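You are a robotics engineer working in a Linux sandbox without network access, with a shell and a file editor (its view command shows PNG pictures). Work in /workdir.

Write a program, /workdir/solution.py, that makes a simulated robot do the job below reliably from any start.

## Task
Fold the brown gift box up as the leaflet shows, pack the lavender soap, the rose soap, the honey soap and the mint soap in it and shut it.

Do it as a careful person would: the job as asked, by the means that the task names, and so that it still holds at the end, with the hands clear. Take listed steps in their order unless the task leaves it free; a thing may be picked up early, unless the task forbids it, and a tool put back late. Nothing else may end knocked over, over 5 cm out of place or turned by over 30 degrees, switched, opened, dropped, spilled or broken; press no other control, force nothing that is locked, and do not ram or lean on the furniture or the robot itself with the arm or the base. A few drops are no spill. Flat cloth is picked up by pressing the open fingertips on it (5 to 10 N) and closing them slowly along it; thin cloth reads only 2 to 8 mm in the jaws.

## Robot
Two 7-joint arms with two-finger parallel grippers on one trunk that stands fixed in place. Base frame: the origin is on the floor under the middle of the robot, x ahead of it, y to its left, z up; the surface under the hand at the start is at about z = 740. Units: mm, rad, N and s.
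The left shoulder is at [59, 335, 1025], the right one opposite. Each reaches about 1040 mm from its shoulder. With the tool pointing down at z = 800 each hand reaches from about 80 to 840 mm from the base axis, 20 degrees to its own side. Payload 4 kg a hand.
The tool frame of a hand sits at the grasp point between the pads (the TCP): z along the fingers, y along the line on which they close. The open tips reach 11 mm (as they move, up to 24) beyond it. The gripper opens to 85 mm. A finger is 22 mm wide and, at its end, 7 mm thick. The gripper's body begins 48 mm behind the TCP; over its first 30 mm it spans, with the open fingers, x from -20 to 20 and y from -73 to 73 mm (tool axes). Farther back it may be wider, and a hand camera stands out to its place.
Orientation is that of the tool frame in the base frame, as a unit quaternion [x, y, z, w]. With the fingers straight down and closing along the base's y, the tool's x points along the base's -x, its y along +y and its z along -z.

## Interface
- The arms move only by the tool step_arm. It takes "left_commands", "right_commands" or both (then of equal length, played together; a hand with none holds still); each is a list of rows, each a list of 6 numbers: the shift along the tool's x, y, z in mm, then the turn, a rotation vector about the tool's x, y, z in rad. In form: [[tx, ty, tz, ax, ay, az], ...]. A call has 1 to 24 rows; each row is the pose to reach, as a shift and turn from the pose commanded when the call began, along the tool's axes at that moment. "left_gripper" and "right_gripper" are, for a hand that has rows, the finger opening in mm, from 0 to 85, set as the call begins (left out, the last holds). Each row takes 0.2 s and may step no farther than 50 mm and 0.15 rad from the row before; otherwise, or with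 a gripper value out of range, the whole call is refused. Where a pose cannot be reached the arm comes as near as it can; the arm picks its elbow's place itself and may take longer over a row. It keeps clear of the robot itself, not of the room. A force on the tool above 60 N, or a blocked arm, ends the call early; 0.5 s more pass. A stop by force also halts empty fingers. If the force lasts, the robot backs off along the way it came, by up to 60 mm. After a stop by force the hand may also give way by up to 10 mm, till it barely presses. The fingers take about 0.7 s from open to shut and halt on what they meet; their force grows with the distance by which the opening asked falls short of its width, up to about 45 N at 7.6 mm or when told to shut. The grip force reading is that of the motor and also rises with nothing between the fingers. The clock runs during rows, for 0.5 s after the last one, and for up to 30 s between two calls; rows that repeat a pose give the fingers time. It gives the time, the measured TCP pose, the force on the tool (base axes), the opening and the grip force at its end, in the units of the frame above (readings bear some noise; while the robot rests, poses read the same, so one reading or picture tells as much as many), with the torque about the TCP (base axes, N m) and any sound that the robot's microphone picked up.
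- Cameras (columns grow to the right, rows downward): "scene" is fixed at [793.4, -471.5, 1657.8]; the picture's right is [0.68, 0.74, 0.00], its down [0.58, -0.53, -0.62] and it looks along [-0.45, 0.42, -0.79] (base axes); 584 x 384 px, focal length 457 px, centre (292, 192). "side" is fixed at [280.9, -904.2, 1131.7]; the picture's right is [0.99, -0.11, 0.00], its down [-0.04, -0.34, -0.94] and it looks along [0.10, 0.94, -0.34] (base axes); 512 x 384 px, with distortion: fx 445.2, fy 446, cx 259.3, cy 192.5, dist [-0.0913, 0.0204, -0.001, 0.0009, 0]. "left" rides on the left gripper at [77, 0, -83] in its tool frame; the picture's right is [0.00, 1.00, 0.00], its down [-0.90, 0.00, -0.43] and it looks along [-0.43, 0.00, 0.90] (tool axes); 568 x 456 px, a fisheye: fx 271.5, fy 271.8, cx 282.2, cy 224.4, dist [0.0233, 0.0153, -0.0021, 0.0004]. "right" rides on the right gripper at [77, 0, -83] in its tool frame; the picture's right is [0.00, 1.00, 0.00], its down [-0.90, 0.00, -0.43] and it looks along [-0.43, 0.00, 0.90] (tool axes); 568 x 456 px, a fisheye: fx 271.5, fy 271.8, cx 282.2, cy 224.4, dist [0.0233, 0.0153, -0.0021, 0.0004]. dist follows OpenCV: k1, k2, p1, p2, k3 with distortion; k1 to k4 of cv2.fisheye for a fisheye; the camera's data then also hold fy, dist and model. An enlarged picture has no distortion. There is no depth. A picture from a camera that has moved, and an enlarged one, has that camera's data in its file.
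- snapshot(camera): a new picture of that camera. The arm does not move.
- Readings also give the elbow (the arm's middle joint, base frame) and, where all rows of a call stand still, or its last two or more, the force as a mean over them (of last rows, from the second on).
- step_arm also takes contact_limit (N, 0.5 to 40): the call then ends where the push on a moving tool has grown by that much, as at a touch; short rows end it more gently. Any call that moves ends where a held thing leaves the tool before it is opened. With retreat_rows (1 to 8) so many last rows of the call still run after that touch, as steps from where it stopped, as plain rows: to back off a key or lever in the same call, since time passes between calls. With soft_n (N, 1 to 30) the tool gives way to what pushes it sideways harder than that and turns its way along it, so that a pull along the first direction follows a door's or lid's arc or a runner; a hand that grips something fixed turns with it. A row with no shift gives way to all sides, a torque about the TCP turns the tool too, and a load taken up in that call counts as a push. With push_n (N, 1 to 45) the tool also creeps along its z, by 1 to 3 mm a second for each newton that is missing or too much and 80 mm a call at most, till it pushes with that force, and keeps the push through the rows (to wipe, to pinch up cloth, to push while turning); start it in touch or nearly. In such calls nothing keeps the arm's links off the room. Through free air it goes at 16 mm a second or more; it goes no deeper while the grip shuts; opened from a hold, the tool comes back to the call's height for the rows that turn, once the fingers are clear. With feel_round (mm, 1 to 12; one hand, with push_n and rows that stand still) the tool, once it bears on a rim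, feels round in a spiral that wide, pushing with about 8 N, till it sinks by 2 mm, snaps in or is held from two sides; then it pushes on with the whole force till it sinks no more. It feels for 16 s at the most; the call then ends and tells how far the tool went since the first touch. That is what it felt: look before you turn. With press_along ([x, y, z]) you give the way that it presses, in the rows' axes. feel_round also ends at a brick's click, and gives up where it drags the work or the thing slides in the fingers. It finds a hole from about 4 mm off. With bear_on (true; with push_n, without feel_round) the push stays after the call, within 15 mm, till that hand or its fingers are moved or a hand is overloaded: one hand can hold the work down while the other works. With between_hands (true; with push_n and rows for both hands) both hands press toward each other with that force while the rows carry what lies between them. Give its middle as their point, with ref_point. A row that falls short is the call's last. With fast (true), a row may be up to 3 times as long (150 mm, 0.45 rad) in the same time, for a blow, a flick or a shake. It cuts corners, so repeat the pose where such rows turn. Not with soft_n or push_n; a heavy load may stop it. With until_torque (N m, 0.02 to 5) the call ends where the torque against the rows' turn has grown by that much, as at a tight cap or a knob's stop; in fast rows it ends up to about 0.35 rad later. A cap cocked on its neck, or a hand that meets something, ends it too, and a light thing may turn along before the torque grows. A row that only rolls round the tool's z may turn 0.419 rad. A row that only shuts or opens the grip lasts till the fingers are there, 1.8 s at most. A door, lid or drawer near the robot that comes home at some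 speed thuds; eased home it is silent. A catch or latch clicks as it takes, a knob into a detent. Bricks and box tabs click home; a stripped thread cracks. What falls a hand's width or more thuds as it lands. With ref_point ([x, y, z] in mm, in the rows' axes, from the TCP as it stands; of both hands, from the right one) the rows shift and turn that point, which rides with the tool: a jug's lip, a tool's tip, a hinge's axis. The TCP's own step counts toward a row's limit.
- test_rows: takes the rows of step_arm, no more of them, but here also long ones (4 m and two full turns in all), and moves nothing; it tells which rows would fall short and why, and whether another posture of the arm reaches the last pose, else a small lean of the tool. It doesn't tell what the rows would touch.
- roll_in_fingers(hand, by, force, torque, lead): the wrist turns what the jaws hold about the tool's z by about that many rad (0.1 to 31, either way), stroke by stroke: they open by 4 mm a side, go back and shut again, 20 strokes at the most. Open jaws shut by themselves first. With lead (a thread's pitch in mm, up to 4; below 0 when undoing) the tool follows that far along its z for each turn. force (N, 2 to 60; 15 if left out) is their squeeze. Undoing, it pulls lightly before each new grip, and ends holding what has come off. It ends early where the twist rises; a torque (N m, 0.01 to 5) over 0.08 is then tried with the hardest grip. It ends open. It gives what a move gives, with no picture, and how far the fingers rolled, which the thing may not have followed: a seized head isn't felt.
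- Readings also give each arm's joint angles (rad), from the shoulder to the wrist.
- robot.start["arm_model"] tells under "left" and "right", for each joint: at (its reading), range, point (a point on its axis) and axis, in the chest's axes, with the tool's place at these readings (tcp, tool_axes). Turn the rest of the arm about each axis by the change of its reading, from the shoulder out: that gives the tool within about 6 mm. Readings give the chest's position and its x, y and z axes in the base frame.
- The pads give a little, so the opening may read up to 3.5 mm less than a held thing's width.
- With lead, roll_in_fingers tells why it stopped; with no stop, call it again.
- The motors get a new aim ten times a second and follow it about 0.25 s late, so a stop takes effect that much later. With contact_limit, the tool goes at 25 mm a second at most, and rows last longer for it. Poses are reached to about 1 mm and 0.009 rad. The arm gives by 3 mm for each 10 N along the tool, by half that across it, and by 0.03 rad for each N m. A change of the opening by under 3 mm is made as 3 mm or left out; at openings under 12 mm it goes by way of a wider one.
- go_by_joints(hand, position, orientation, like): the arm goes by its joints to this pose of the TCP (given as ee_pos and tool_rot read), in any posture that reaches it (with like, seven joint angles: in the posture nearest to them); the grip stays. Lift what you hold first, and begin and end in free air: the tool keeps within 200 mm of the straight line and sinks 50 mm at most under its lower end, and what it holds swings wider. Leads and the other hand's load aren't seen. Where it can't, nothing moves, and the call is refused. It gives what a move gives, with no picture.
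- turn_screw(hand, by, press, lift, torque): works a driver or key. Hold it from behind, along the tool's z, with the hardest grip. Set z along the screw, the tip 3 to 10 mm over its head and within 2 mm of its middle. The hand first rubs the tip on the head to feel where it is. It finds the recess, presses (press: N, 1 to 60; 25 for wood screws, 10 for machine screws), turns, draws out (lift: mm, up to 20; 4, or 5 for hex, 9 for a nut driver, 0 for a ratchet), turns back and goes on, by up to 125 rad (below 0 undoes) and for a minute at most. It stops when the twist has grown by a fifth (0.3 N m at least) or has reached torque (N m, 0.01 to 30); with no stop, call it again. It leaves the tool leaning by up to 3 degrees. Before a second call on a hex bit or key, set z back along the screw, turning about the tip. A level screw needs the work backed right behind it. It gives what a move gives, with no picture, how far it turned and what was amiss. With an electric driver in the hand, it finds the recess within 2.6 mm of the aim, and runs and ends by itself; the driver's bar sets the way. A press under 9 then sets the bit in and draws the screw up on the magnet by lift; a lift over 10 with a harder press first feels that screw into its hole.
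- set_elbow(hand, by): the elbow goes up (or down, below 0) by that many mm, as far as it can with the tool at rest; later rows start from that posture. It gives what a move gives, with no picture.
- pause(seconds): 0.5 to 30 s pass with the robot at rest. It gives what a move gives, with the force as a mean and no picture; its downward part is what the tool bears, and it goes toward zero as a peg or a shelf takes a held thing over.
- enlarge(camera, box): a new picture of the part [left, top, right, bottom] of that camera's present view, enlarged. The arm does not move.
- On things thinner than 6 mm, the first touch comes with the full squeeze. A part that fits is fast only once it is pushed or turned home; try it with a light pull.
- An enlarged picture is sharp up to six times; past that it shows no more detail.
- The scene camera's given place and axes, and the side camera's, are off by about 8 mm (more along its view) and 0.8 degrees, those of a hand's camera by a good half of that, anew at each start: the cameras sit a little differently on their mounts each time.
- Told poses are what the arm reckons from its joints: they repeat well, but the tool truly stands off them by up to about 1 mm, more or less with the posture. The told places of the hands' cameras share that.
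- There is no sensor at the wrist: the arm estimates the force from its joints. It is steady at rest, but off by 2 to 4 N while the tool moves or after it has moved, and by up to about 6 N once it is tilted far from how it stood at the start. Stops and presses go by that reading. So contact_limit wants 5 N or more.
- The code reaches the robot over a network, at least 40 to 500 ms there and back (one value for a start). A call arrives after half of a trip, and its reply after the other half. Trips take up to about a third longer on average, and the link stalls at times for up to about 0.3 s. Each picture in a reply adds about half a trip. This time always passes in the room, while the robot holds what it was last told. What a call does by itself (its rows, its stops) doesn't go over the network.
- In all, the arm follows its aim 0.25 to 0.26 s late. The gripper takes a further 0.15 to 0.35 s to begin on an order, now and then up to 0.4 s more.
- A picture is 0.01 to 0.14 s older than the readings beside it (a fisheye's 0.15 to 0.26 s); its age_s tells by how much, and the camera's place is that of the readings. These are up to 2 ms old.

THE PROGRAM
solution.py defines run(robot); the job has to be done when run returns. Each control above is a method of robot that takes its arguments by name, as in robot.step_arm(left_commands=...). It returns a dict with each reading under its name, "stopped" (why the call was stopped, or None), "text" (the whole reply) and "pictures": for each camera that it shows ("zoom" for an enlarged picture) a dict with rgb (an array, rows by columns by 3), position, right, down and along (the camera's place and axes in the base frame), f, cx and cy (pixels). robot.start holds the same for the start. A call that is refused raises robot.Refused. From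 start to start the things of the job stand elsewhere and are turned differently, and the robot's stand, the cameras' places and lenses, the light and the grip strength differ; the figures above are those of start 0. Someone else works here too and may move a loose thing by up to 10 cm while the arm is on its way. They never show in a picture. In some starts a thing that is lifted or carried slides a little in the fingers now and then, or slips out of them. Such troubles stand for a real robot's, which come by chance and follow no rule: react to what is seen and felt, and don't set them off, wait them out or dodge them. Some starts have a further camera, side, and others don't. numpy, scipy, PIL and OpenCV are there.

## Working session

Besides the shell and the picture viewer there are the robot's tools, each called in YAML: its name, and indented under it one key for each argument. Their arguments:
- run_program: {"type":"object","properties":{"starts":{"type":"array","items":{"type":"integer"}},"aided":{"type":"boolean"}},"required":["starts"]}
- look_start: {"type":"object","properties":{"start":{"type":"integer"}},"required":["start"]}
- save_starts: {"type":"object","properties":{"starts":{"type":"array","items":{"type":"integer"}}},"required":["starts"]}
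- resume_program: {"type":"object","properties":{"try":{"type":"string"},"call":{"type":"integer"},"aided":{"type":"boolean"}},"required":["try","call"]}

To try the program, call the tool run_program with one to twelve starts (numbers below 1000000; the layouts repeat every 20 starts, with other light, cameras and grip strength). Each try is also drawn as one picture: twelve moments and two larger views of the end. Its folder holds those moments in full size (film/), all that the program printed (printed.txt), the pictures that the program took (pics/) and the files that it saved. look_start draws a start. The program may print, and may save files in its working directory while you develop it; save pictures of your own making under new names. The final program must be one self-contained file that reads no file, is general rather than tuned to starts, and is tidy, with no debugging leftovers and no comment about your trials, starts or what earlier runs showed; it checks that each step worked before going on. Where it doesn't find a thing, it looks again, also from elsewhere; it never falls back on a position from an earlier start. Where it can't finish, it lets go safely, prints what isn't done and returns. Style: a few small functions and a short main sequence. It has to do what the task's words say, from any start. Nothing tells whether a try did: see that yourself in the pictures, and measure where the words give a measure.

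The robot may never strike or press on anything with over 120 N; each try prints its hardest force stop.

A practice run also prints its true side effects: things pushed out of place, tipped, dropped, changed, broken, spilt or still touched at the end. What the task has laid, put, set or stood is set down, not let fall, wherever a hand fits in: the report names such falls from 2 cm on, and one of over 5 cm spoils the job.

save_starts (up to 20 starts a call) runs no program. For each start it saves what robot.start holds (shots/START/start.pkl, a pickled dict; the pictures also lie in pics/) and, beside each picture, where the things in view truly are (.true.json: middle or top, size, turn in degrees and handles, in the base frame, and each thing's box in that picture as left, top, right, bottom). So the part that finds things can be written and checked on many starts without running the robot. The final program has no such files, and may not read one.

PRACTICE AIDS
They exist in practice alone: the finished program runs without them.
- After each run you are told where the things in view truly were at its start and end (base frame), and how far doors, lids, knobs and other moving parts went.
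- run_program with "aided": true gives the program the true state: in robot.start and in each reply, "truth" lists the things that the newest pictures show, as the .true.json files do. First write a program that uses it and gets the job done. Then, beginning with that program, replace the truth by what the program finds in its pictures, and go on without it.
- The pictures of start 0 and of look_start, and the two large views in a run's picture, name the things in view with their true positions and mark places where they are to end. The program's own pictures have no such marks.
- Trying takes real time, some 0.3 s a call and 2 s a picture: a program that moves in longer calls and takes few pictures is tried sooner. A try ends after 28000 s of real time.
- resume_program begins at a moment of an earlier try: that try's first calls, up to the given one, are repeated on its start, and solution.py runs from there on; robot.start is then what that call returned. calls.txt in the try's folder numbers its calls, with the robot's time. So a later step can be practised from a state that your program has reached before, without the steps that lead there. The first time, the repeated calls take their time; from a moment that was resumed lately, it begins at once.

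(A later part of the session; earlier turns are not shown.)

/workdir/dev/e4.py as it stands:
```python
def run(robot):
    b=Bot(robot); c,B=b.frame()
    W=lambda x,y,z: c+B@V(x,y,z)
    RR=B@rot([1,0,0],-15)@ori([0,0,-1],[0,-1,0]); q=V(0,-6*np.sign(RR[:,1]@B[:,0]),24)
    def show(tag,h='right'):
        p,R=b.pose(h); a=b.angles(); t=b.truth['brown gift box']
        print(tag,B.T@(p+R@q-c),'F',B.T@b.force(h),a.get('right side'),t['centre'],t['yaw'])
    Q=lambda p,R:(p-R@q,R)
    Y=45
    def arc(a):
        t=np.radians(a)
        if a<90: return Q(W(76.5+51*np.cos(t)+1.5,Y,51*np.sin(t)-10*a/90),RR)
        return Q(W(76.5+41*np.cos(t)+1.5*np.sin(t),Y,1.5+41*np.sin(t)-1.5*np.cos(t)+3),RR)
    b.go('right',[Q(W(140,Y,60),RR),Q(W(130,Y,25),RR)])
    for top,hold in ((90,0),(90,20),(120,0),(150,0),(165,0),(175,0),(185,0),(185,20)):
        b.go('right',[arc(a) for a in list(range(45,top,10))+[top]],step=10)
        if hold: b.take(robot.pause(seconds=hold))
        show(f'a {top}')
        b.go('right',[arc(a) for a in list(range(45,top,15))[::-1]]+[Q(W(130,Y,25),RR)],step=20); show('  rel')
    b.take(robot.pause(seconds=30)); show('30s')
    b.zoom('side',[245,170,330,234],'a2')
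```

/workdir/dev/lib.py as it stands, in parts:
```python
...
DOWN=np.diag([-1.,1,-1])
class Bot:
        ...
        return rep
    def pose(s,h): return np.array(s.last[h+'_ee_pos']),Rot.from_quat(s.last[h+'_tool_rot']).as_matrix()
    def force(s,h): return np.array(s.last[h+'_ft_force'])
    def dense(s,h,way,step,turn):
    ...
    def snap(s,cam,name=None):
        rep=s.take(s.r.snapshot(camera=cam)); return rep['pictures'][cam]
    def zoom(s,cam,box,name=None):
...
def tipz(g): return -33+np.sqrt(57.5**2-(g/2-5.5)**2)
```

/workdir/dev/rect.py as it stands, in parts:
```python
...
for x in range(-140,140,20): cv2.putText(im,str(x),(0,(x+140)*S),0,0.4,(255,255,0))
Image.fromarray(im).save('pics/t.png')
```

View /workdir/runs/012_start0/film.png

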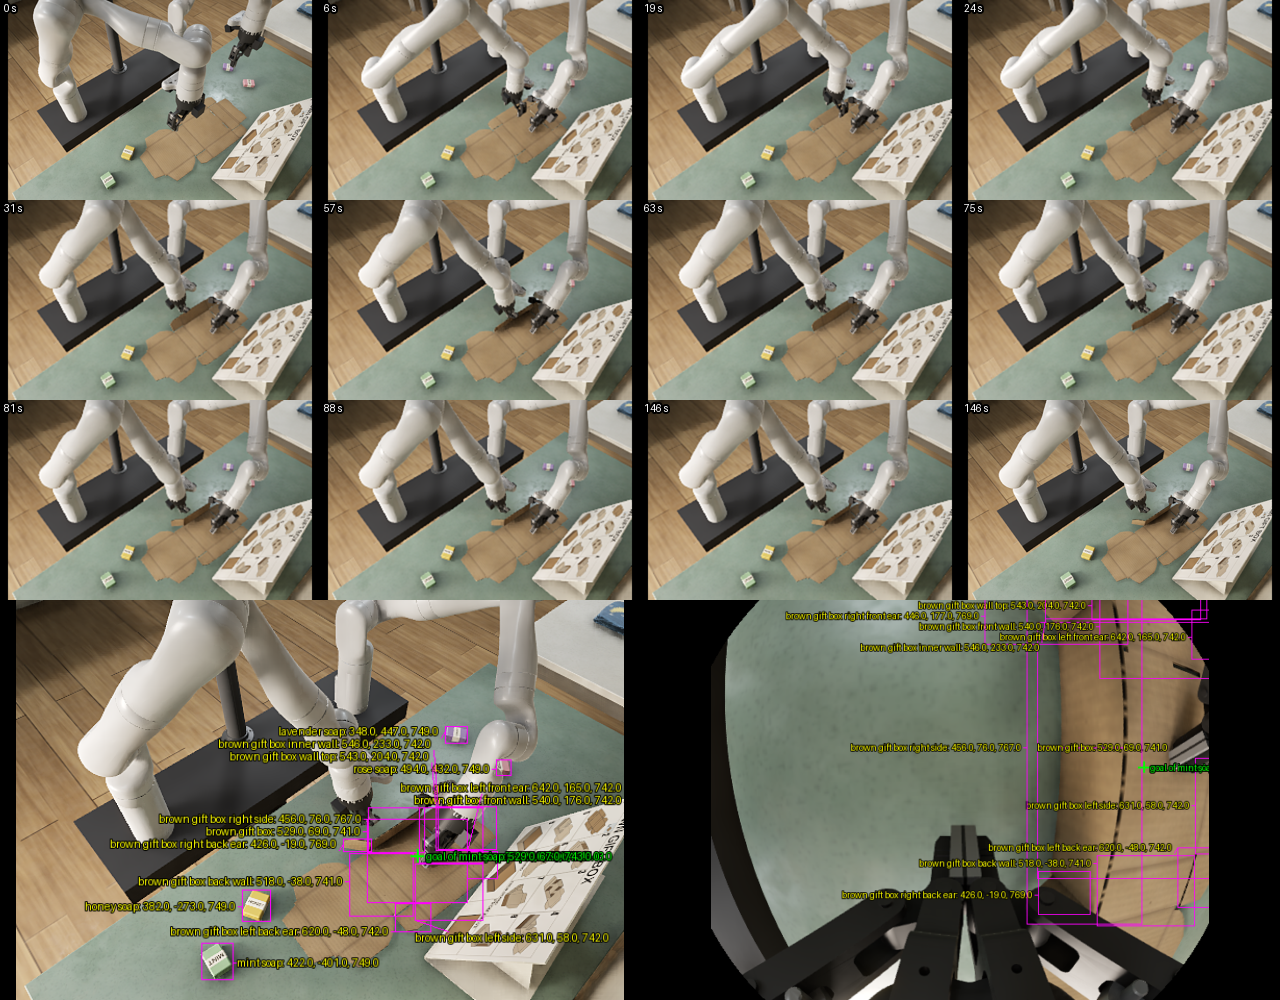

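```bash
cd /workdir; sed -i 's/for top,hold in .*/for top,hold in ((135,0),(135,0),(135,0),(135,5),(135,10),(135,20),(135,30),(135,60),(135,120)):/; s/if hold: b.take(robot.pause(seconds=hold))/for k in range(0,hold,30): b.take(robot.pause(seconds=min(30,hold)))/' dev/e4.py; cat dev/lib.py dev/e4.py > solution.py
```

```text
(no output)
```

resume_program:
  try: "011_start0"
  call: 17
  aided: true

```text
start 0: the program ran to its end; ended at 357 s after 31 calls; force stops 0; side effects: gift box is still touched; picture: runs/013_start0/film.png
truly, at the start (base frame, mm): brown gift box middle [520.0, 71.0, 741.0], turned 173.0 degrees; lavender soap middle [348.0, 447.0, 749.0], turned -146.0 degrees; brown gift box inside top [520.0, 69.0, 743.0], turned 173.0 degrees; rose soap middle [494.0, 432.0, 749.0], turned -138.0 degrees; honey soap middle [382.0, -273.0, 749.0], turned -62.0 degrees; mint soap middle [422.0, -401.0, 749.0], turned 173.0 degrees; brown gift box lid middle [496.0, -137.0, 741.0], turned to 0.0 degrees (shut 90.0, open 0.0); brown gift box left lid wing middle [586.0, -151.0, 741.0], turned to 0.0 degrees (shut 90.0, open 0.0); brown gift box back wall middle [507.0, -35.0, 741.0], turned to -0.0 degrees (shut 90.0, open 0.0); brown gift box left back ear middle [609.0, -47.0, 741.0], turned to 0.0 degrees (shut 90.0, open 0.0); brown gift box lid flap middle [484.0, -233.0, 741.0], turned to 0.0 degrees (shut 90.0, open 0.0); brown gift box right lid wing middle [404.0, -129.0, 741.0], turned to 0.0 degrees (shut 90.0, open 0.0); brown gift box inner wall middle [539.0, 235.0, 741.0], turned to 0.0 degrees (shut 90.0, open 0.0); brown gift box wall top middle [535.0, 206.0, 741.0], turned to -0.0 degrees (shut 90.0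, open 0.0); brown gift box right back ear middle [406.0, -23.0, 741.0], turned to 0.0 degrees (shut 90.0, open 0.0); brown gift box front wall middle [532.0, 178.0, 741.0], turned to -0.0 degrees (shut 90.0, open 0.0)
truly, at the end (base frame, mm): brown gift box middle [529.0, 68.0, 741.0], turned 174.0 degrees; lavender soap middle [348.0, 447.0, 749.0], turned -146.0 degrees; brown gift box inside top [528.0, 66.0, 743.0], turned 174.0 degrees; rose soap middle [494.0, 432.0, 749.0], turned -138.0 degrees; honey soap middle [382.0, -273.0, 749.0], turned -62.0 degrees; mint soap middle [422.0, -401.0, 749.0], turned 173.0 degrees; brown gift box right side middle [448.0, 77.0, 767.0], turned to 79.0 degrees (shut 90.0, open 0.0); brown gift box right back ear middle [436.0, -29.0, 767.0], turned to 0.0 degrees (shut 90.0, open 0.0); brown gift box left side middle [630.0, 57.0, 742.0], turned to 0.1 degrees (shut 90.0, open 0.0); brown gift box front wall middle [540.0, 175.0, 742.0], turned to 0.0 degrees (shut 90.0, open 0.0); brown gift box back wall middle [517.0, -39.0, 741.0], turned to 0.0 degrees (shut 90.0, open 0.0); brown gift box left front ear middle [641.0, 164.0, 742.0], turned to 0.8 degrees (shut 90.0, open 0.0); brown gift box wall top middle [543.0, 204.0, 742.0], turned to -0.0 degrees (shut 90.0, open 0.0); brown gift box left back ear middle [619.0, -49.0, 742.0], turned to 0.0 degrees (shut 90.0, open 0.0); brown gift box right front ear middle [459.0, 184.0, 767.0], turned to 0.0 degrees (shut 90.0, open 0.0); brown gift box inner wall middle [546.0, 232.0, 742.0], turned to -0.0 degrees (shut 90.0, open 0.0)
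truly, parts that move: brown gift box lid turns from 90 (shut) to 0 (open) degrees: 0 at the start, 0 to 0 on the way, 0 at the end; brown gift box left lid wing turns from 90 (shut) to 0 (open) degrees: 0 at the start, 0 to 0 on the way, 0 at the end; brown gift box back wall turns from 90 (shut) to 0 (open) degrees: -0 at the start, -0 to -0 on the way, 0 at the end; brown gift box left back ear turns from 90 (shut) to 0 (open) degrees: 0 at the start, 0 to 0 on the way, 0 at the end; brown gift box lid flap turns from 90 (shut) to 0 (open) degrees: 0 at the start, 0 to 0 on the way, 0 at the end; brown gift box right lid wing turns from 90 (shut) to 0 (open) degrees: 0 at the start, 0 to 0 on the way, 0 at the end; brown gift box inner wall turns from 90 (shut) to 0 (open) degrees: 0 at the start, 0 to 0 on the way, -0 at the end; brown gift box wall top turns from 90 (shut) to 0 (open) degrees: -0 at the start, -0 to -0 on the way, -0 at the end
a 135 [50.9 44.8 34. ] F [4.9 0.1 0.1] 131.5 [528.0, 69.0, 741.0] 174.0
  rel [129.3  45.5  24.8] F [-0.2 -3.  -2.4] 65.8 [528.0, 69.0, 741.0] 174.0
a 135 [49.2 45.1 34.7] F [ 3.5 -1.8  0.5] 132.4 [528.0, 69.0, 741.0] 174.0
  rel [129.6  45.9  24.7] F [-1.5 -4.3 -1.7] 69.3 [528.0, 69.0, 741.0] 174.0
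a 135 [48.8 44.7 34.7] F [ 1.  -1.7  0.5] 132.5 [528.0, 69.0, 741.0] 174.0
  rel [130.   45.6  25.1] F [-0.7 -1.4 -0.7] 71.6 [528.0, 69.0, 741.0] 174.0
a 135 [48.6 45.1 34.1] F [ 3.7 -1.2  1.7] 133.1 [528.0, 69.0, 741.0] 174.0
  rel [130.1  45.4  24.5] F [-0.9 -0.6 -0.4] 78.2 [528.0, 69.0, 741.0] 174.0
a 135 [48.7 45.3 34.2] F [ 3.4 -2.9  2.2] 133.0 [528.0, 69.0, 741.0] 174.0
  rel [129.3  45.1  24.5] F [-1.2 -0.  -1.1] 79.0 [528.0, 69.0, 741.0] 174.0
a 135 [49.  45.1 34. ] F [ 1.8 -0.5  1.7] 132.8 [528.0, 69.0, 741.0] 174.0
  rel [130.   45.5  24.7] F [-1.5 -1.1 -1.3] 79.0 [528.0, 69.0, 741.0] 174.0
a 135 [48.7 45.  34.1] F [ 0.2 -0.3  0.9] 132.8 [528.0, 69.0, 741.0] 174.0
  rel [129.4  45.1  24.1] F [-1.5 -1.6 -1.4] 79.0 [528.0, 69.0, 741.0] 174.0
a 135 [48.1 44.8 34.5] F [ 2.2 -0.7 -1.2] 132.6 [529.0, 68.0, 741.0] 174.0
  rel [129.4  45.6  24.3] F [-1.8 -1.2 -1.5] 79.0 [529.0, 68.0, 741.0] 174.0
a 135 [48.6 45.  34. ] F [ 1.4 -0.4  1.1] 132.5 [529.0, 68.0, 741.0] 174.0
  rel [129.6  45.   24.4] F [-0.5 -2.1 -0.4] 79.0 [529.0, 68.0, 741.0] 174.0
30s [129.5  44.9  24.4] F [-0.7 -2.2 -0.2] 79.0 [529.0, 68.0, 741.0] 174.0
```

```bash
cd /workdir; for g in egl osmesa; do MUJOCO_GL=$g timeout 60 python3 -c "
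import mujoco
m=mujoco.MjModel.from_xml_string('<mujoco><worldbody><geom size=\"1\"/></worldbody></mujoco>')
r=mujoco.Renderer(m,64,64); print('ok $g')" 2>&1 | tail -1; done; python3 -c "import numba" 2>&1 | tail -1; which gcc g++
```

```text
AttributeError: 'NoneType' object has no attribute 'eglQueryString'
AttributeError: 'NoneType' object has no attribute 'glGetError'
ModuleNotFoundError: No module named 'numba'which: no gcc in (/usr/local/sbin:/usr/local/bin:/usr/sbin:/usr/bin:/sbin:/bin)
which: no g++ in (/usr/local/sbin:/usr/local/bin:/usr/sbin:/usr/bin:/sbin:/bin)
```

```bash
cd /workdir; cat > dev/sim.py <<'EOF'
"""Own rough offline model of box + two floating hands, built from measurements. Mimics robot.step_arm."""
import numpy as np, mujoco, cv2
from scipy.spatial.transform import Rotation as Rot
from scipy.spatial import ConvexHull
def tipz(g): return -33+np.sqrt(57.5**2-(g/2-5.5)**2)
def rect(x0,x1,y0,y1): return [(x0,y0),(x1,y0),(x1,y1),(x0,y1)]
P={'base':(None,None,None,rect(-76.5,76.5,-81.6,81.5),0)}
for s,n in((1,'right'),(-1,'left')):
    m=lambda pts:[(s*x,y) for x,y in pts]
    P[n+' side']=('base',(s*76.5,0),(0,-s),m(rect(76.5,128,-78.3,78.2)),157)
    P[n+' front ear']=(n+' side',(0,-78.3),(-1,0),m([(79.4,-78.3),(125.5,-78.3),(125.5,-119),(115.5,-138.5),(79.4,-138.5)]),46)
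    P[n+' back ear']=(n+' side',(0,78.2),(1,0),m([(80,78.2),(125.5,78.2),(125.5,109),(116,129),(80,129)]),46)
P['front wall']=('base',(0,-81.6),(-1,0),rect(-78,78,-132.8,-81.6),153)
P['wall top']=('front wall',(0,-132.8),(-1,0),rect(-73.5,73.5,-139.6,-132.8),147)
P['inner wall']=('wall top',(0,-139.6),(-1,0),[(-73.5,-139.6),(73.5,-139.6),(71,-188.5),(-71,-188.5)],147)
P['back wall']=('base',(0,81.5),(1,0),rect(-76.5,76.5,81.5,132.5),153)
P['lid']=('back wall',(0,132.5),(1,0),rect(-72.5,72.5,132.5,285.6),145)
for s,n in((1,'right'),(-1,'left')):
    P[n+' lid wing']=('lid',(s*72,0),(0,-s),[(s*x,y) for x,y in[(72,137.5),(80,138.5),(90,144.5),(101,156.5),(109,170),(115.5,184),(115.5,260),(72,277)]],140)
P['lid flap']=('lid',(0,285.6),(1,0),[(-67.5,285.6),(67.5,285.6),(56,328),(-56,328)],135)
def f(v): return ' '.join('%.6g'%x for x in np.ravel(v))
def hand_xml(h,bit,assets):
    c=f'contype="{bit}" conaffinity="1"'
    def mesh(name,pts): assets.append(f'<mesh name="{h}{name}" vertex="{f(np.array(pts)/1e3)}"/>'); return f'<geom name="{h}:{name}" type="mesh" mesh="{h}{name}" {c} mass="0.02"/>'
    bx=lambda x,ys:[(sx*x,y,z) for sx in(-1,1) for y,z in ys]
    x=f'<body name="{h}" gravcomp="1"><freejoint name="{h}"/><inertial pos="0 0 0" mass="2" diaginertia=".02 .02 .02"/>'
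    x+=mesh('palm',bx(20,[(-20,-58),(20,-58),(42,-80),(-42,-80)]))
    x+=f'<geom name="{h}:body" type="cylinder" size=".043" fromto="0 0 -.085 0 0 -.14" {c}/><geom name="{h}:wrist" type="cylinder" size=".047" fromto="0 0 -.12 0 0 -.33" {c}/>'
    x+=f'<geom name="{h}:cam" type="box" size=".018 .018 .018" pos=".085 0 -.1" euler="0 -25 0" {c}/><geom name="{h}:vis" type="box" size=".022 .045 .014" pos=".066 0 -.14" {c}/><geom name="{h}:block" type="box" size=".012 .018 .021" pos="-.056 0 -.113" {c}/>'
    for s in(1,-1):
        x+=f'<geom name="{h}:knuckle{s}" type="capsule" size=".011" fromto="0 {s*.03} -.083 0 {s*.054} -.072" {c}/>'
        x+=f'<body name="{h}f{s}" gravcomp="1"><joint name="{h}y{s}" type="slide" axis="0 {s} 0" damping="60" armature="1"/><joint name="{h}z{s}" type="slide" axis="0 0 1" damping="100" armature="1"/>'
        m=lambda l:[(s*y,z) for y,z in l]
        x+=mesh(f'pad{s}',bx(11,m([(0,0),(6.3,0),(6.3,-37.5),(0,-37.5)])))
        x+=mesh(f'back{s}',bx(8,m([(6,-6),(11,-6),(13,-9),(13,-37.5),(6,-37.5)])))
        x+=mesh(f'fol{s}',bx(13.5,m([(3,-38),(13,-37),(31,-47),(30,-57),(3,-50)])))
        x+=mesh(f'link{s}',bx(19.5,m([(2,-43),(13,-43),(13,-70),(2,-70)])))
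        x+=mesh(f'coup{s}',bx(8,m([(22,-52),(31,-47),(45,-72),(30,-78)])))+'</body>'
    return x+'</body>'
class Refused(Exception): pass
class Sim:
    Refused=Refused
    def __init__(s,ratio=0.545,relax=0.19,my=0.22,mu=0.5,mu_card=0.4,mu_table=0.35,centre=(520,71),yaw=173,soaps=(),err=(0,0,0),latch=True):
        s.ratio,s.relax,s.err,s.latch=ratio,relax,np.array(err,float),latch
        assets=[]
        def body(n):
            par,piv,ax,pts,L=P[n]; k=n.replace(' ','_')
            assets.append(f'<mesh name="{k}" vertex="{f([(x/1e3,y/1e3,z) for x,y in pts for z in(-.0015,.0015)])}"/>')
            x=f'<body name="{n}"'+(f' pos="{centre[0]/1e3} {centre[1]/1e3} .7415" euler="0 0 {yaw}"><freejoint name="box"/>' if par is None else
               f'><joint name="{n}" pos="{piv[0]/1e3} {piv[1]/1e3} 0" axis="{ax[0]} {ax[1]} 0" range="-45 178" armature="2e-5" damping="{0.004*L/157}" frictionloss="{0.012*L/157}"/>')
            x+=f'<geom name="{n}" type="mesh" mesh="{k}" density="170" friction="{mu_card}" contype="1" conaffinity="1"/>'
            return x+''.join(body(c) for c in P if P[c][0]==n)+'</body>'
        w=body('base')+hand_xml('left',2,assets)+hand_xml('right',4,assets)
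        for i,(x,y,a) in enumerate(soaps): w+=f'<body name="soap{i}" pos="{x/1e3} {y/1e3} .7535" euler="0 0 {a}"><freejoint/><geom name="soap{i}" type="box" size=".0275 .02 .0095" mass=".042" friction=".4"/></body>'
        act=''.join(f'<position joint="{h}y{k}" kp="12000" forcerange="-45 45"/><position joint="{h}z{k}" kp="50000"/>' for h in('left','right') for k in(1,-1))
        xml=f'''<mujoco><option timestep="0.001" integrator="implicitfast" cone="elliptic" impratio="10"><flag multiccd="enable"/></option>
<default><geom solref="0.003 1" solimp="0.99 0.999 0.0005" friction="{mu}"/></default><asset>{''.join(assets)}</asset>
<worldbody><geom name="table" type="plane" size="2 2 1" pos="0 0 .74" friction="{mu_table}" priority="1"/>{w}</worldbody><actuator>{act}</actuator></mujoco>'''
        s.m=mujoco.MjModel.from_xml_string(xml); s.d=mujoco.MjData(s.m); m,d=s.m,s.d
        s.names=[n for n in P if n!='base']; s.jid=np.array([m.joint(n).id for n in s.names]); s.qa=m.jnt_qposadr[s.jid]
        s.My=np.array([P[n][4] for n in s.names])*my/157; s.peak=np.full(14,11.); s.held=np.zeros(14); s.locked=False
        s.cmd={'left':(np.array([494.,227,1042]),np.diag([-1.,1,-1])),'right':(np.array([530.,-116,1007]),np.diag([-1.,1,-1]))}
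        s.gap={'left':85.,'right':85.}; s.gapcmd=dict(s.gap); s.F={h:np.zeros(3) for h in s.cmd}
        for h,(p,R) in s.cmd.items():
            d.joint(h).qpos[:]=np.r_[p/1e3,Rot.from_matrix(R).as_quat(scalar_first=True)]
            for k in(1,-1): d.joint(f'{h}y{k}').qpos=.0425; d.joint(f'{h}z{k}').qpos=.011
        s.hb={h:m.body(h).id for h in s.cmd}; s.touch={}; s.clear=99; s.frames=[]; s.maxF=0
        s.hg={h:[g for g in range(m.ngeom) if m.geom(g).name.startswith(h+':')] for h in s.cmd}
        mujoco.mj_forward(m,d); s.start=s.reply()
    def angles(s): return dict(zip(s.names,np.round(np.degrees(s.d.qpos[s.qa]),1).tolist()))
    def crease(s,dt):
        q=np.degrees(s.d.qpos[s.qa]); s.peak=np.maximum(s.peak,q)
        st=s.ratio*(s.peak-11); s.held=np.minimum(s.relax*(s.peak-st)*(s.peak>20),s.held+np.maximum(0,q-st-s.held)*dt/45)
        s.m.jnt_stiffness[s.jid]=s.My/np.radians(s.peak-st); s.m.qpos_spring[s.qa]=np.radians(st+s.held)
        i=[s.names.index(n) for n in('front wall','wall top','inner wall')]
        if s.latch and not s.locked:
            tip=s.d.body('inner wall').xpos+s.d.body('inner wall').xmat.reshape(3,3)@[0,-.1885,0]
            t=s.d.body('base').xmat.reshape(3,3).T@(tip-s.d.body('base').xpos)*1e3
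            if t[2]<4 and -78<t[1]<-73 and abs(q[i[0]]-90)<10: s.locked=True; s.sound='click'
        if s.locked: s.m.jnt_stiffness[s.jid[i]]=3; s.m.qpos_spring[s.qa[i]]=np.pi/2
    def tick(s,aim,n=4):
        m,d=s.m,s.d; dt=n*.001
        s.crease(dt)
        for k,h in enumerate(s.cmd):
            b=s.hb[h]; p,R=aim[h]; v=d.joint(h).qvel; Rc=d.xmat[b].reshape(3,3)
            F=(p+s.err-d.xpos[b]*1e3)*[1.5,1.5,3.]; s.F[h]=-F; s.maxF=max(s.maxF,np.linalg.norm(F) if np.linalg.norm(v[:3])<.005 else 0)
            E=R@Rc.T; w=.5*np.array([E[2,1]-E[1,2],E[0,2]-E[2,0],E[1,0]-E[0,1]])
            d.xfrc_applied[b]=np.r_[F-v[:3]*[130,130,180],33*w-1.6*(Rc@v[3:])]
            s.gap[h]+=np.clip(s.gapcmd[h]-s.gap[h],-121*dt,121*dt)
            g=(d.joint(f'{h}y1').qpos[0]+d.joint(f'{h}y-1').qpos[0])*1e3
            d.ctrl[4*k:4*k+4]=[max(s.gap[h],g-7.6)/2e3,tipz(np.clip(g,0,85))/1e3]*2
        mujoco.mj_step(m,d,n)
    def watch(s):
        m,d=s.m,s.d
        for i,c in enumerate(d.contact):
            a,b=sorted([m.geom(c.geom1).name,m.geom(c.geom2).name],key=lambda n:':' not in n)
            if ':' in a:
                fo=np.zeros(6); mujoco.mj_contactForce(m,d,i,fo); key=a.rstrip('-1')+'>'+b
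                if fo[0]>0.2: s.touch[key]=max(s.touch.get(key,0),round(fo[0]))
        for a in s.hg['left']:
            near=np.linalg.norm(d.geom_xpos[s.hg['right']]-d.geom_xpos[a],axis=1)-m.geom_rbound[s.hg['right']]-m.geom_rbound[a]<s.clear/1e3
            for b in np.array(s.hg['right'])[near]:
                x=mujoco.mj_geomDistance(m,d,a,b,.1,None)*1e3
                if x<s.clear: s.clear=x; s.pair=(m.geom(a).name,m.geom(b).name)
    def wait(s,t):
        for i in range(int(t/.004)):
            s.tick(s.cmd)
            if i%50==0: s.watch()
    def step_arm(s,left_commands=None,right_commands=None,left_gripper=None,right_gripper=None):
        rows={h:np.array([[0]*6]+r,float) for h,r in(('left',left_commands),('right',right_commands)) if r}
        for h,g in(('left',left_gripper),('right',right_gripper)):
            if g is not None: s.gapcmd[h]=g
        for r in rows.values():
            assert len(r)<=25 and np.linalg.norm(np.diff(r[:,:3],axis=0),axis=1).max()<=50
        base=dict(s.cmd); s.sound=None
        for i in range(len(next(iter(rows.values())))-1):
            seg={}
            for h,r in rows.items():
                p,R=base[h]; Ra,Rb=[Rot.from_matrix(R)*Rot.from_rotvec(r[j,3:]) for j in(i,i+1)]; rv=(Ra.inv()*Rb).as_rotvec(); assert np.linalg.norm(rv)<=.1501
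                u=np.arange(1,51)[:,None]/50; seg[h]=(p+(r[i,:3]+u*(r[i+1,:3]-r[i,:3]))@R.T,(Ra*Rot.from_rotvec(u*rv)).as_matrix())
            for k in range(50):
                for h in seg: s.cmd[h]=(seg[h][0][k],seg[h][1][k])
                s.tick(s.cmd)
                if k%25==0: s.watch()
        s.wait(.6); return s.reply()
    def pause(s,seconds): s.sound=None; s.wait(seconds); return s.reply()
    def reply(s):
        d=s.d; r={'stopped':None,'text':'sound: click' if getattr(s,'sound',None) else '','pictures':{},'time':d.time}
        for h,b in s.hb.items():
            r[h+'_ee_pos']=d.xpos[b]*1e3-s.err; r[h+'_tool_rot']=Rot.from_matrix(d.xmat[b].reshape(3,3)).as_quat(); r[h+'_ft_force']=s.F[h]
            r[h+'_finger_gap']=(d.joint(f'{h}y1').qpos[0]+d.joint(f'{h}y-1').qpos[0])*1e3
        R=d.body('base').xmat.reshape(3,3)
        r['truth']=[{'name':'brown gift box','centre':np.round(d.body('base').xpos*1e3,1).tolist(),'yaw':round(float(np.degrees(np.arctan2(R[1,0],R[0,0]))),1),'tilt':round(float(np.degrees(np.arccos(min(1,R[2,2])))),1)}]+[{'name':'brown gift box '+n,'now':a} for n,a in s.angles().items()]
        return r
    def report(s):
        t=f"touch {s.touch} clear {s.clear:.0f} {getattr(s,'pair','') if s.clear<30 else ''}"; s.touch={}; s.clear=99; return t
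    def draw(s,label='',az=30,el=35,at=(0,40,50),size=(400,320),scale=.85):
        m,d=s.m,s.d; Rb=d.body('base').xmat.reshape(3,3); yaw=np.arctan2(Rb[1,0],Rb[0,0]); a=np.radians(az)+yaw; e=np.radians(el)
        v=np.array([np.cos(a)*np.cos(e),np.sin(a)*np.cos(e),np.sin(e)]); r=np.array([-np.sin(a),np.cos(a),0]); u=np.cross(v,r); C=np.array([r,-u,v])
        o=np.r_[d.body('base').xpos[:2]*1e3,740]+Rot.from_euler('z',yaw).apply(at); im=np.full((size[1],size[0],3),(120,150,130),'u1'); zb=np.full(im.shape[:2],-1e9); ids=np.zeros(im.shape[:2],int)
        for g in range(1,m.ngeom):
            z=m.geom_size[g]; t=m.geom_type[g]
            if t==7: k=m.geom_dataid[g]; pts=m.mesh_vert[m.mesh_vertadr[k]:][:m.mesh_vertnum[k]]
            elif t==6: pts=np.array([(i,j,k) for i in(-1,1) for j in(-1,1) for k in(-1,1)])*z
            else: pts=np.array([(z[0]*np.cos(w),z[0]*np.sin(w),k*z[1]) for w in np.arange(12)*np.pi/6 for k in(-1,1)])
            q=((pts@d.geom_xmat[g].reshape(3,3).T+d.geom_xpos[g])*1e3-o)@C.T*scale+[size[0]/2,size[1]/2,0]; H=ConvexHull(q); n=m.geom(g).name
            col=np.array((90,90,140) if n.startswith('left:') else (140,90,90) if ':' in n else (230,200,230) if 'soap' in n else (215,170,110))
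            for tri,eq in zip(H.simplices,H.equations):
                if eq[2]<1e-3: continue
                mk=np.zeros(im.shape[:2],'u1'); cv2.fillConvexPoly(mk,np.round(q[tri,:2]).astype('i4'),1); y,x=np.nonzero(mk)
                zz=np.clip(-(eq[0]*x+eq[1]*y+eq[3])/eq[2],q[tri,2].min(),q[tri,2].max()); ok=zz>zb[y,x]; y,x=y[ok],x[ok]
                zb[y,x]=zz[ok]; ids[y,x]=g; im[y,x]=col*(.55+.45*abs(eq[:3]@[.4,-.6,.69]))
        im[1:][np.diff(ids,axis=0)!=0]//=2; im[:,1:][np.diff(ids,axis=1)!=0]//=2
        cv2.putText(im,label,(4,14),0,.5,(255,255,255)); s.frames.append(im)
    def save(s,name='pics/t.png',cols=4):
        fr=s.frames+[0*s.frames[0]]*(-len(s.frames)%cols)
        cv2.imwrite(name,np.vstack([np.hstack(fr[i:i+cols]) for i in range(0,len(fr),cols)])[...,::-1]); s.frames=[]
EOF
cat > dev/core.py <<'EOF'
import numpy as np
from scipy.spatial.transform import Rotation as Rot
np.set_printoptions(precision=1, suppress=True, linewidth=200)
UP=np.array([0.,0,1]); DOWN=Rot.from_quat([0,1,0,0]); SPIN={'left':1,'right':-1}
def V(*a): return np.array(a,float)
def cs(a): return np.cos(np.radians(a)),np.sin(np.radians(a))
def tipz(g): return -33+np.sqrt(57.5**2-(g/2-5.5)**2)
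def attitude(hand,turn,tilt): return Rot.from_rotvec(tilt)*Rot.from_euler('z',SPIN[hand]*turn,degrees=True)*DOWN
def split(hand,R):
    z=R.apply(UP); ax=np.cross(-UP,z); n=np.linalg.norm(ax)
    tilt=ax/n*np.arctan2(n,-z[2]) if n>1e-9 else np.zeros(3)
    x=(Rot.from_rotvec(-tilt)*R).apply([1,0,0])
    return (SPIN[hand]*np.degrees(np.arctan2(-x[1],-x[0]))+40)%360-40,tilt
class Arms:
    def __init__(s,robot):
        s.r=robot; s.truth={}; s.take(robot.start); s.cmd={h:s.pose(h) for h in SPIN}; s.heard=''
    def take(s,rep):
        if 'left_ee_pos' in rep: s.last=rep
        for t in rep.get('truth') or []: s.truth[t['name'].replace('brown gift box ','')]=t
        return rep
    def pose(s,h): return np.array(s.last[h+'_ee_pos']),Rot.from_quat(s.last[h+'_tool_rot'])
    def force(s,h): return np.array(s.last[h+'_ft_force'])
    def dense(s,h,way,step):
        out=[]; p0,R0=s.cmd[h]
        for p,R in way:
            (a0,t0),(a1,t1)=split(h,R0),split(h,R)
            n=int(max(np.linalg.norm(p-p0)/step,(np.radians(abs(a1-a0))+np.linalg.norm(t1-t0))/0.14)-1e-6)+1
            out+=[(p0+(p-p0)*u,attitude(h,a0+(a1-a0)*u,t0+(t1-t0)*u)) for u in np.arange(1,n+1)/n]
            p0,R0=p,R
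        return out
    def move(s,ways,step=40,grip={}):
        ways={h:s.dense(h,w,step) for h,w in ways.items()}; n=max(map(len,ways.values()))
        for w in ways.values(): w+=[w[-1]]*(n-len(w))
        for i in range(0,n,24):
            a={h+'_gripper':float(g) for h,g in grip.items() if i==0}
            for h,w in ways.items():
                p0,R0=s.cmd[h]; a[h+'_commands']=[np.r_[R0.inv().apply(p-p0),(R0.inv()*R).as_rotvec()].tolist() for p,R in w[i:i+24]]
            rep=s.take(s.r.step_arm(**a))
            extra=[l for l in rep['text'].split('\n') if l and not l.startswith(('time','left_','right_','chest','left joints','right joints'))]
            if extra: print('   NOTE',extra)
            for h,w in ways.items(): s.cmd[h]=s.pose(h) if rep['stopped'] or 'short' in ' '.join(extra) else w[i:i+24][-1]
            if rep['stopped']: break
    def go(s,h,*way,step=40,grip=None): s.move({h:list(way)},step,{} if grip is None else {h:grip})
    def pause(s,t): s.take(s.r.pause(seconds=t))
class Box:
    def __init__(s,x,y,yaw):
        c,n=cs(yaw); ey=V(-n,c,0); ex=V(c,n,0); s.flip=ex[0]>0
        s.o=V(x,y,740); s.B=np.column_stack([-ex if s.flip else ex,ey,UP]); s.skew=np.degrees(np.arctan2(-s.B[1,0],-s.B[0,0]))
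        s.front,s.back=('right','left') if s.flip else ('left','right')
    def at(s,p): return s.o+s.B@np.asarray(p,float)
    def local(s,p): return s.B.T@(p-s.o)
    def pose(s,h,p,turn=270,lean=(0,0),gap=0,pad=None):
        R=attitude(h,turn+SPIN[h]*s.skew,np.cross(UP,s.B@np.radians([*lean,0])))
        side=0 if pad is None else np.sign(R.apply([0,1,0])@(s.B@[*pad,0]))
        return s.at(p)-R.apply([0,side*gap/2,tipz(gap)]),R
def true_box(a): t=a.truth['brown gift box']; return Box(*t['centre'][:2],t['yaw'])
SHORT={'right side':'Rs','left side':'Ls','right front ear':'Rfe','left front ear':'Lfe','right back ear':'Rbe','left back ear':'Lbe','front wall':'fw','wall top':'top','inner wall':'in','back wall':'bw','lid':'lid','right lid wing':'Rw','left lid wing':'Lw','lid flap':'flap'}
def show(a,tag,keys=None,**kw):
    t=a.truth['brown gift box']; seen={x['name'].replace('brown gift box ','') for x in a.last.get('truth',[])}
    print(f"{a.last['time']:.0f}s",tag,' '.join(f"{v}={a.truth[k]['now']:.0f}{'' if k in seen else '?'}" for k,v in SHORT.items() if k in a.truth and (abs(a.truth[k]['now'])>2 if keys is None else v in keys.split())),
          '|',*np.round(t['centre'][:2]),t['yaw'],'tilt %s'%t['tilt'] if t['tilt']>1 else '','F',*[np.round(true_box(a).B.T@a.force(h)) for h in(true_box(a).front,true_box(a).back)],a.r.report() if hasattr(a.r,'report') and VERB else '',flush=True)
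    if hasattr(a.r,'draw') and DRAW: a.r.draw(tag,**kw)
VERB=DRAW=True
EOF
cat > dev/steps.py <<'EOF'
def rise(a,h,z=110):
    p,R=a.cmd[h]; return V(p[0],p[1],max(p[2],740+z)),R
def hold(a,b,h,xy,lean,press=10):
    top=b.pose(h,(*xy,90),lean=lean)
    a.go(h,rise(a,h),top,grip=0); a.go(h,b.pose(h,(*xy,12),lean=lean)); a.go(h,b.pose(h,(*xy,4-press),lean=lean),step=5)
def side(a,s):
    b=true_box(a); A,W=b.front,b.back
    pad=lambda x,y,z,lean=(6,0): b.pose(W,(s*x,y,z),lean=(s*lean[0],lean[1]),gap=60,pad=(s,0))
    a.go(W,rise(a,W),pad(136,0,110),grip=60)
    hold(a,b,A,(-s*25,0),(0,-26),press=12)
    a.go(W,pad(136,0,12)); a.go(W,pad(136,0,-1),pad(111,0,-1),pad(111,0,-1),step=4); show(a,'in')
    a.go(W,*[pad(76.5+51*cs(t)[0]-17,0,51*cs(t)[1]-2) for t in(10,20,30,40)],step=4); show(a,'lift')
    a.go(W,pad(136,0,22),step=8); show(a,'rel')
    b=true_box(a)
    lean=(15,15)
    def arc(t):
        c,n=cs(t)
        return pad(76.5+51*c+(0 if t<60 else 0),45,51*n-9,lean) if t<75 else pad(76.5+41*c+1.5*n,45,1.5+41*n-1.5*c+2,lean)
    a.go(W,pad(140,45,30,lean),pad(135,45,6,lean),step=15)
    a.go(W,*[arc(t) for t in(20,30,45,60,80,95,110,125,137)],step=8); show(a,'over')
    a.pause(8)
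    a.go(W,arc(120),arc(100),pad(100,45,44,lean),pad(105,45,100,lean),step=15); show(a,'done')
EOF
cat > dev/t1.py <<'EOF'
import time
from sim import Sim
exec(open('dev/core.py').read()); exec(open('dev/steps.py').read())
t=time.time(); r=Sim(); a=Arms(r); b=true_box(a)
a.move({b.front:[b.pose(b.front,(0,-120,200))],b.back:[b.pose(b.back,(0,160,200))]})
side(a,1); side(a,-1); r.save(); print(time.time()-t)
EOF
python3 dev/t1.py
```

```text
18s in  | 522.0 71.0 173.1  F [-2.  0. 46.] [19.  0.  2.] touch {'left:pad>base': 12, 'right:pad>table': 9, 'right:pad>right side': 10} clear 19 ('left:coup-1', 'right:coup-1')
21s lift Rs=41 | 524.0 70.0 173.2  F [-4.  0. 46.] [18.  0. 10.] touch {'right:pad>table': 2, 'left:pad>base': 23, 'right:pad>right side': 17} clear 16 ('left:body', 'right:coup-1')
23s rel Rs=17 | 524.0 70.0 173.2  F [-4.  0. 46.] [-0.  0.  0.] touch {'left:pad>base': 23, 'right:pad>right side': 15} clear 0 ('left:palm', 'right:coup-1')
29s over Rs=130 Rfe=-4 | 524.0 70.0 173.2  F [-4.  0. 46.] [ 6. -0.  8.] touch {'left:pad>base': 24, 'right:pad>right side': 10} clear 27 ('left:knuckle-1', 'right:coup-1')
39s done Rs=77 | 524.0 70.0 173.3  F [-3.  0. 46.] [-0.  0. -0.] touch {'left:pad>base': 23, 'right:pad>right side': 10} clear 0 ('left:palm', 'right:back-1')
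49s in Rs=77 | 521.0 71.0 173.2  F [ 2.  0. 46.] [-19.   0.   2.] touch {'left:pad>base': 22, 'right:pad>table': 9, 'right:pad>left side': 9} clear -9 ('left:block', 'right:back1')
52s lift Rs=77 Ls=41 | 520.0 71.0 173.2  F [ 4.  0. 46.] [-17.   0.   9.] touch {'right:pad>table': 2, 'left:pad>base': 24, 'right:pad>left side': 17} clear 16 ('left:body', 'right:coup1')
54s rel Rs=77 Ls=17 | 520.0 71.0 173.2  F [ 4.  0. 46.] [0. 0. 0.] touch {'left:pad>base': 23, 'right:pad>left side': 10} clear 16 ('left:body', 'right:coup1')
60s over Rs=77 Ls=130 Lfe=-4 | 520.0 71.0 173.1  F [ 4.  0. 46.] [-6. -0.  8.] touch {'left:pad>base': 24, 'right:pad>left side': 10} clear 27 ('left:knuckle1', 'right:coup1')
70s done Rs=77 Ls=77 | 520.0 71.0 173.0  F [ 3.  0. 46.] [ 0.  0. -0.] touch {'left:pad>base': 23, 'right:pad>left side': 10} clear 0 ('left:pad1', 'right:pad1')
18.45368981361389
```

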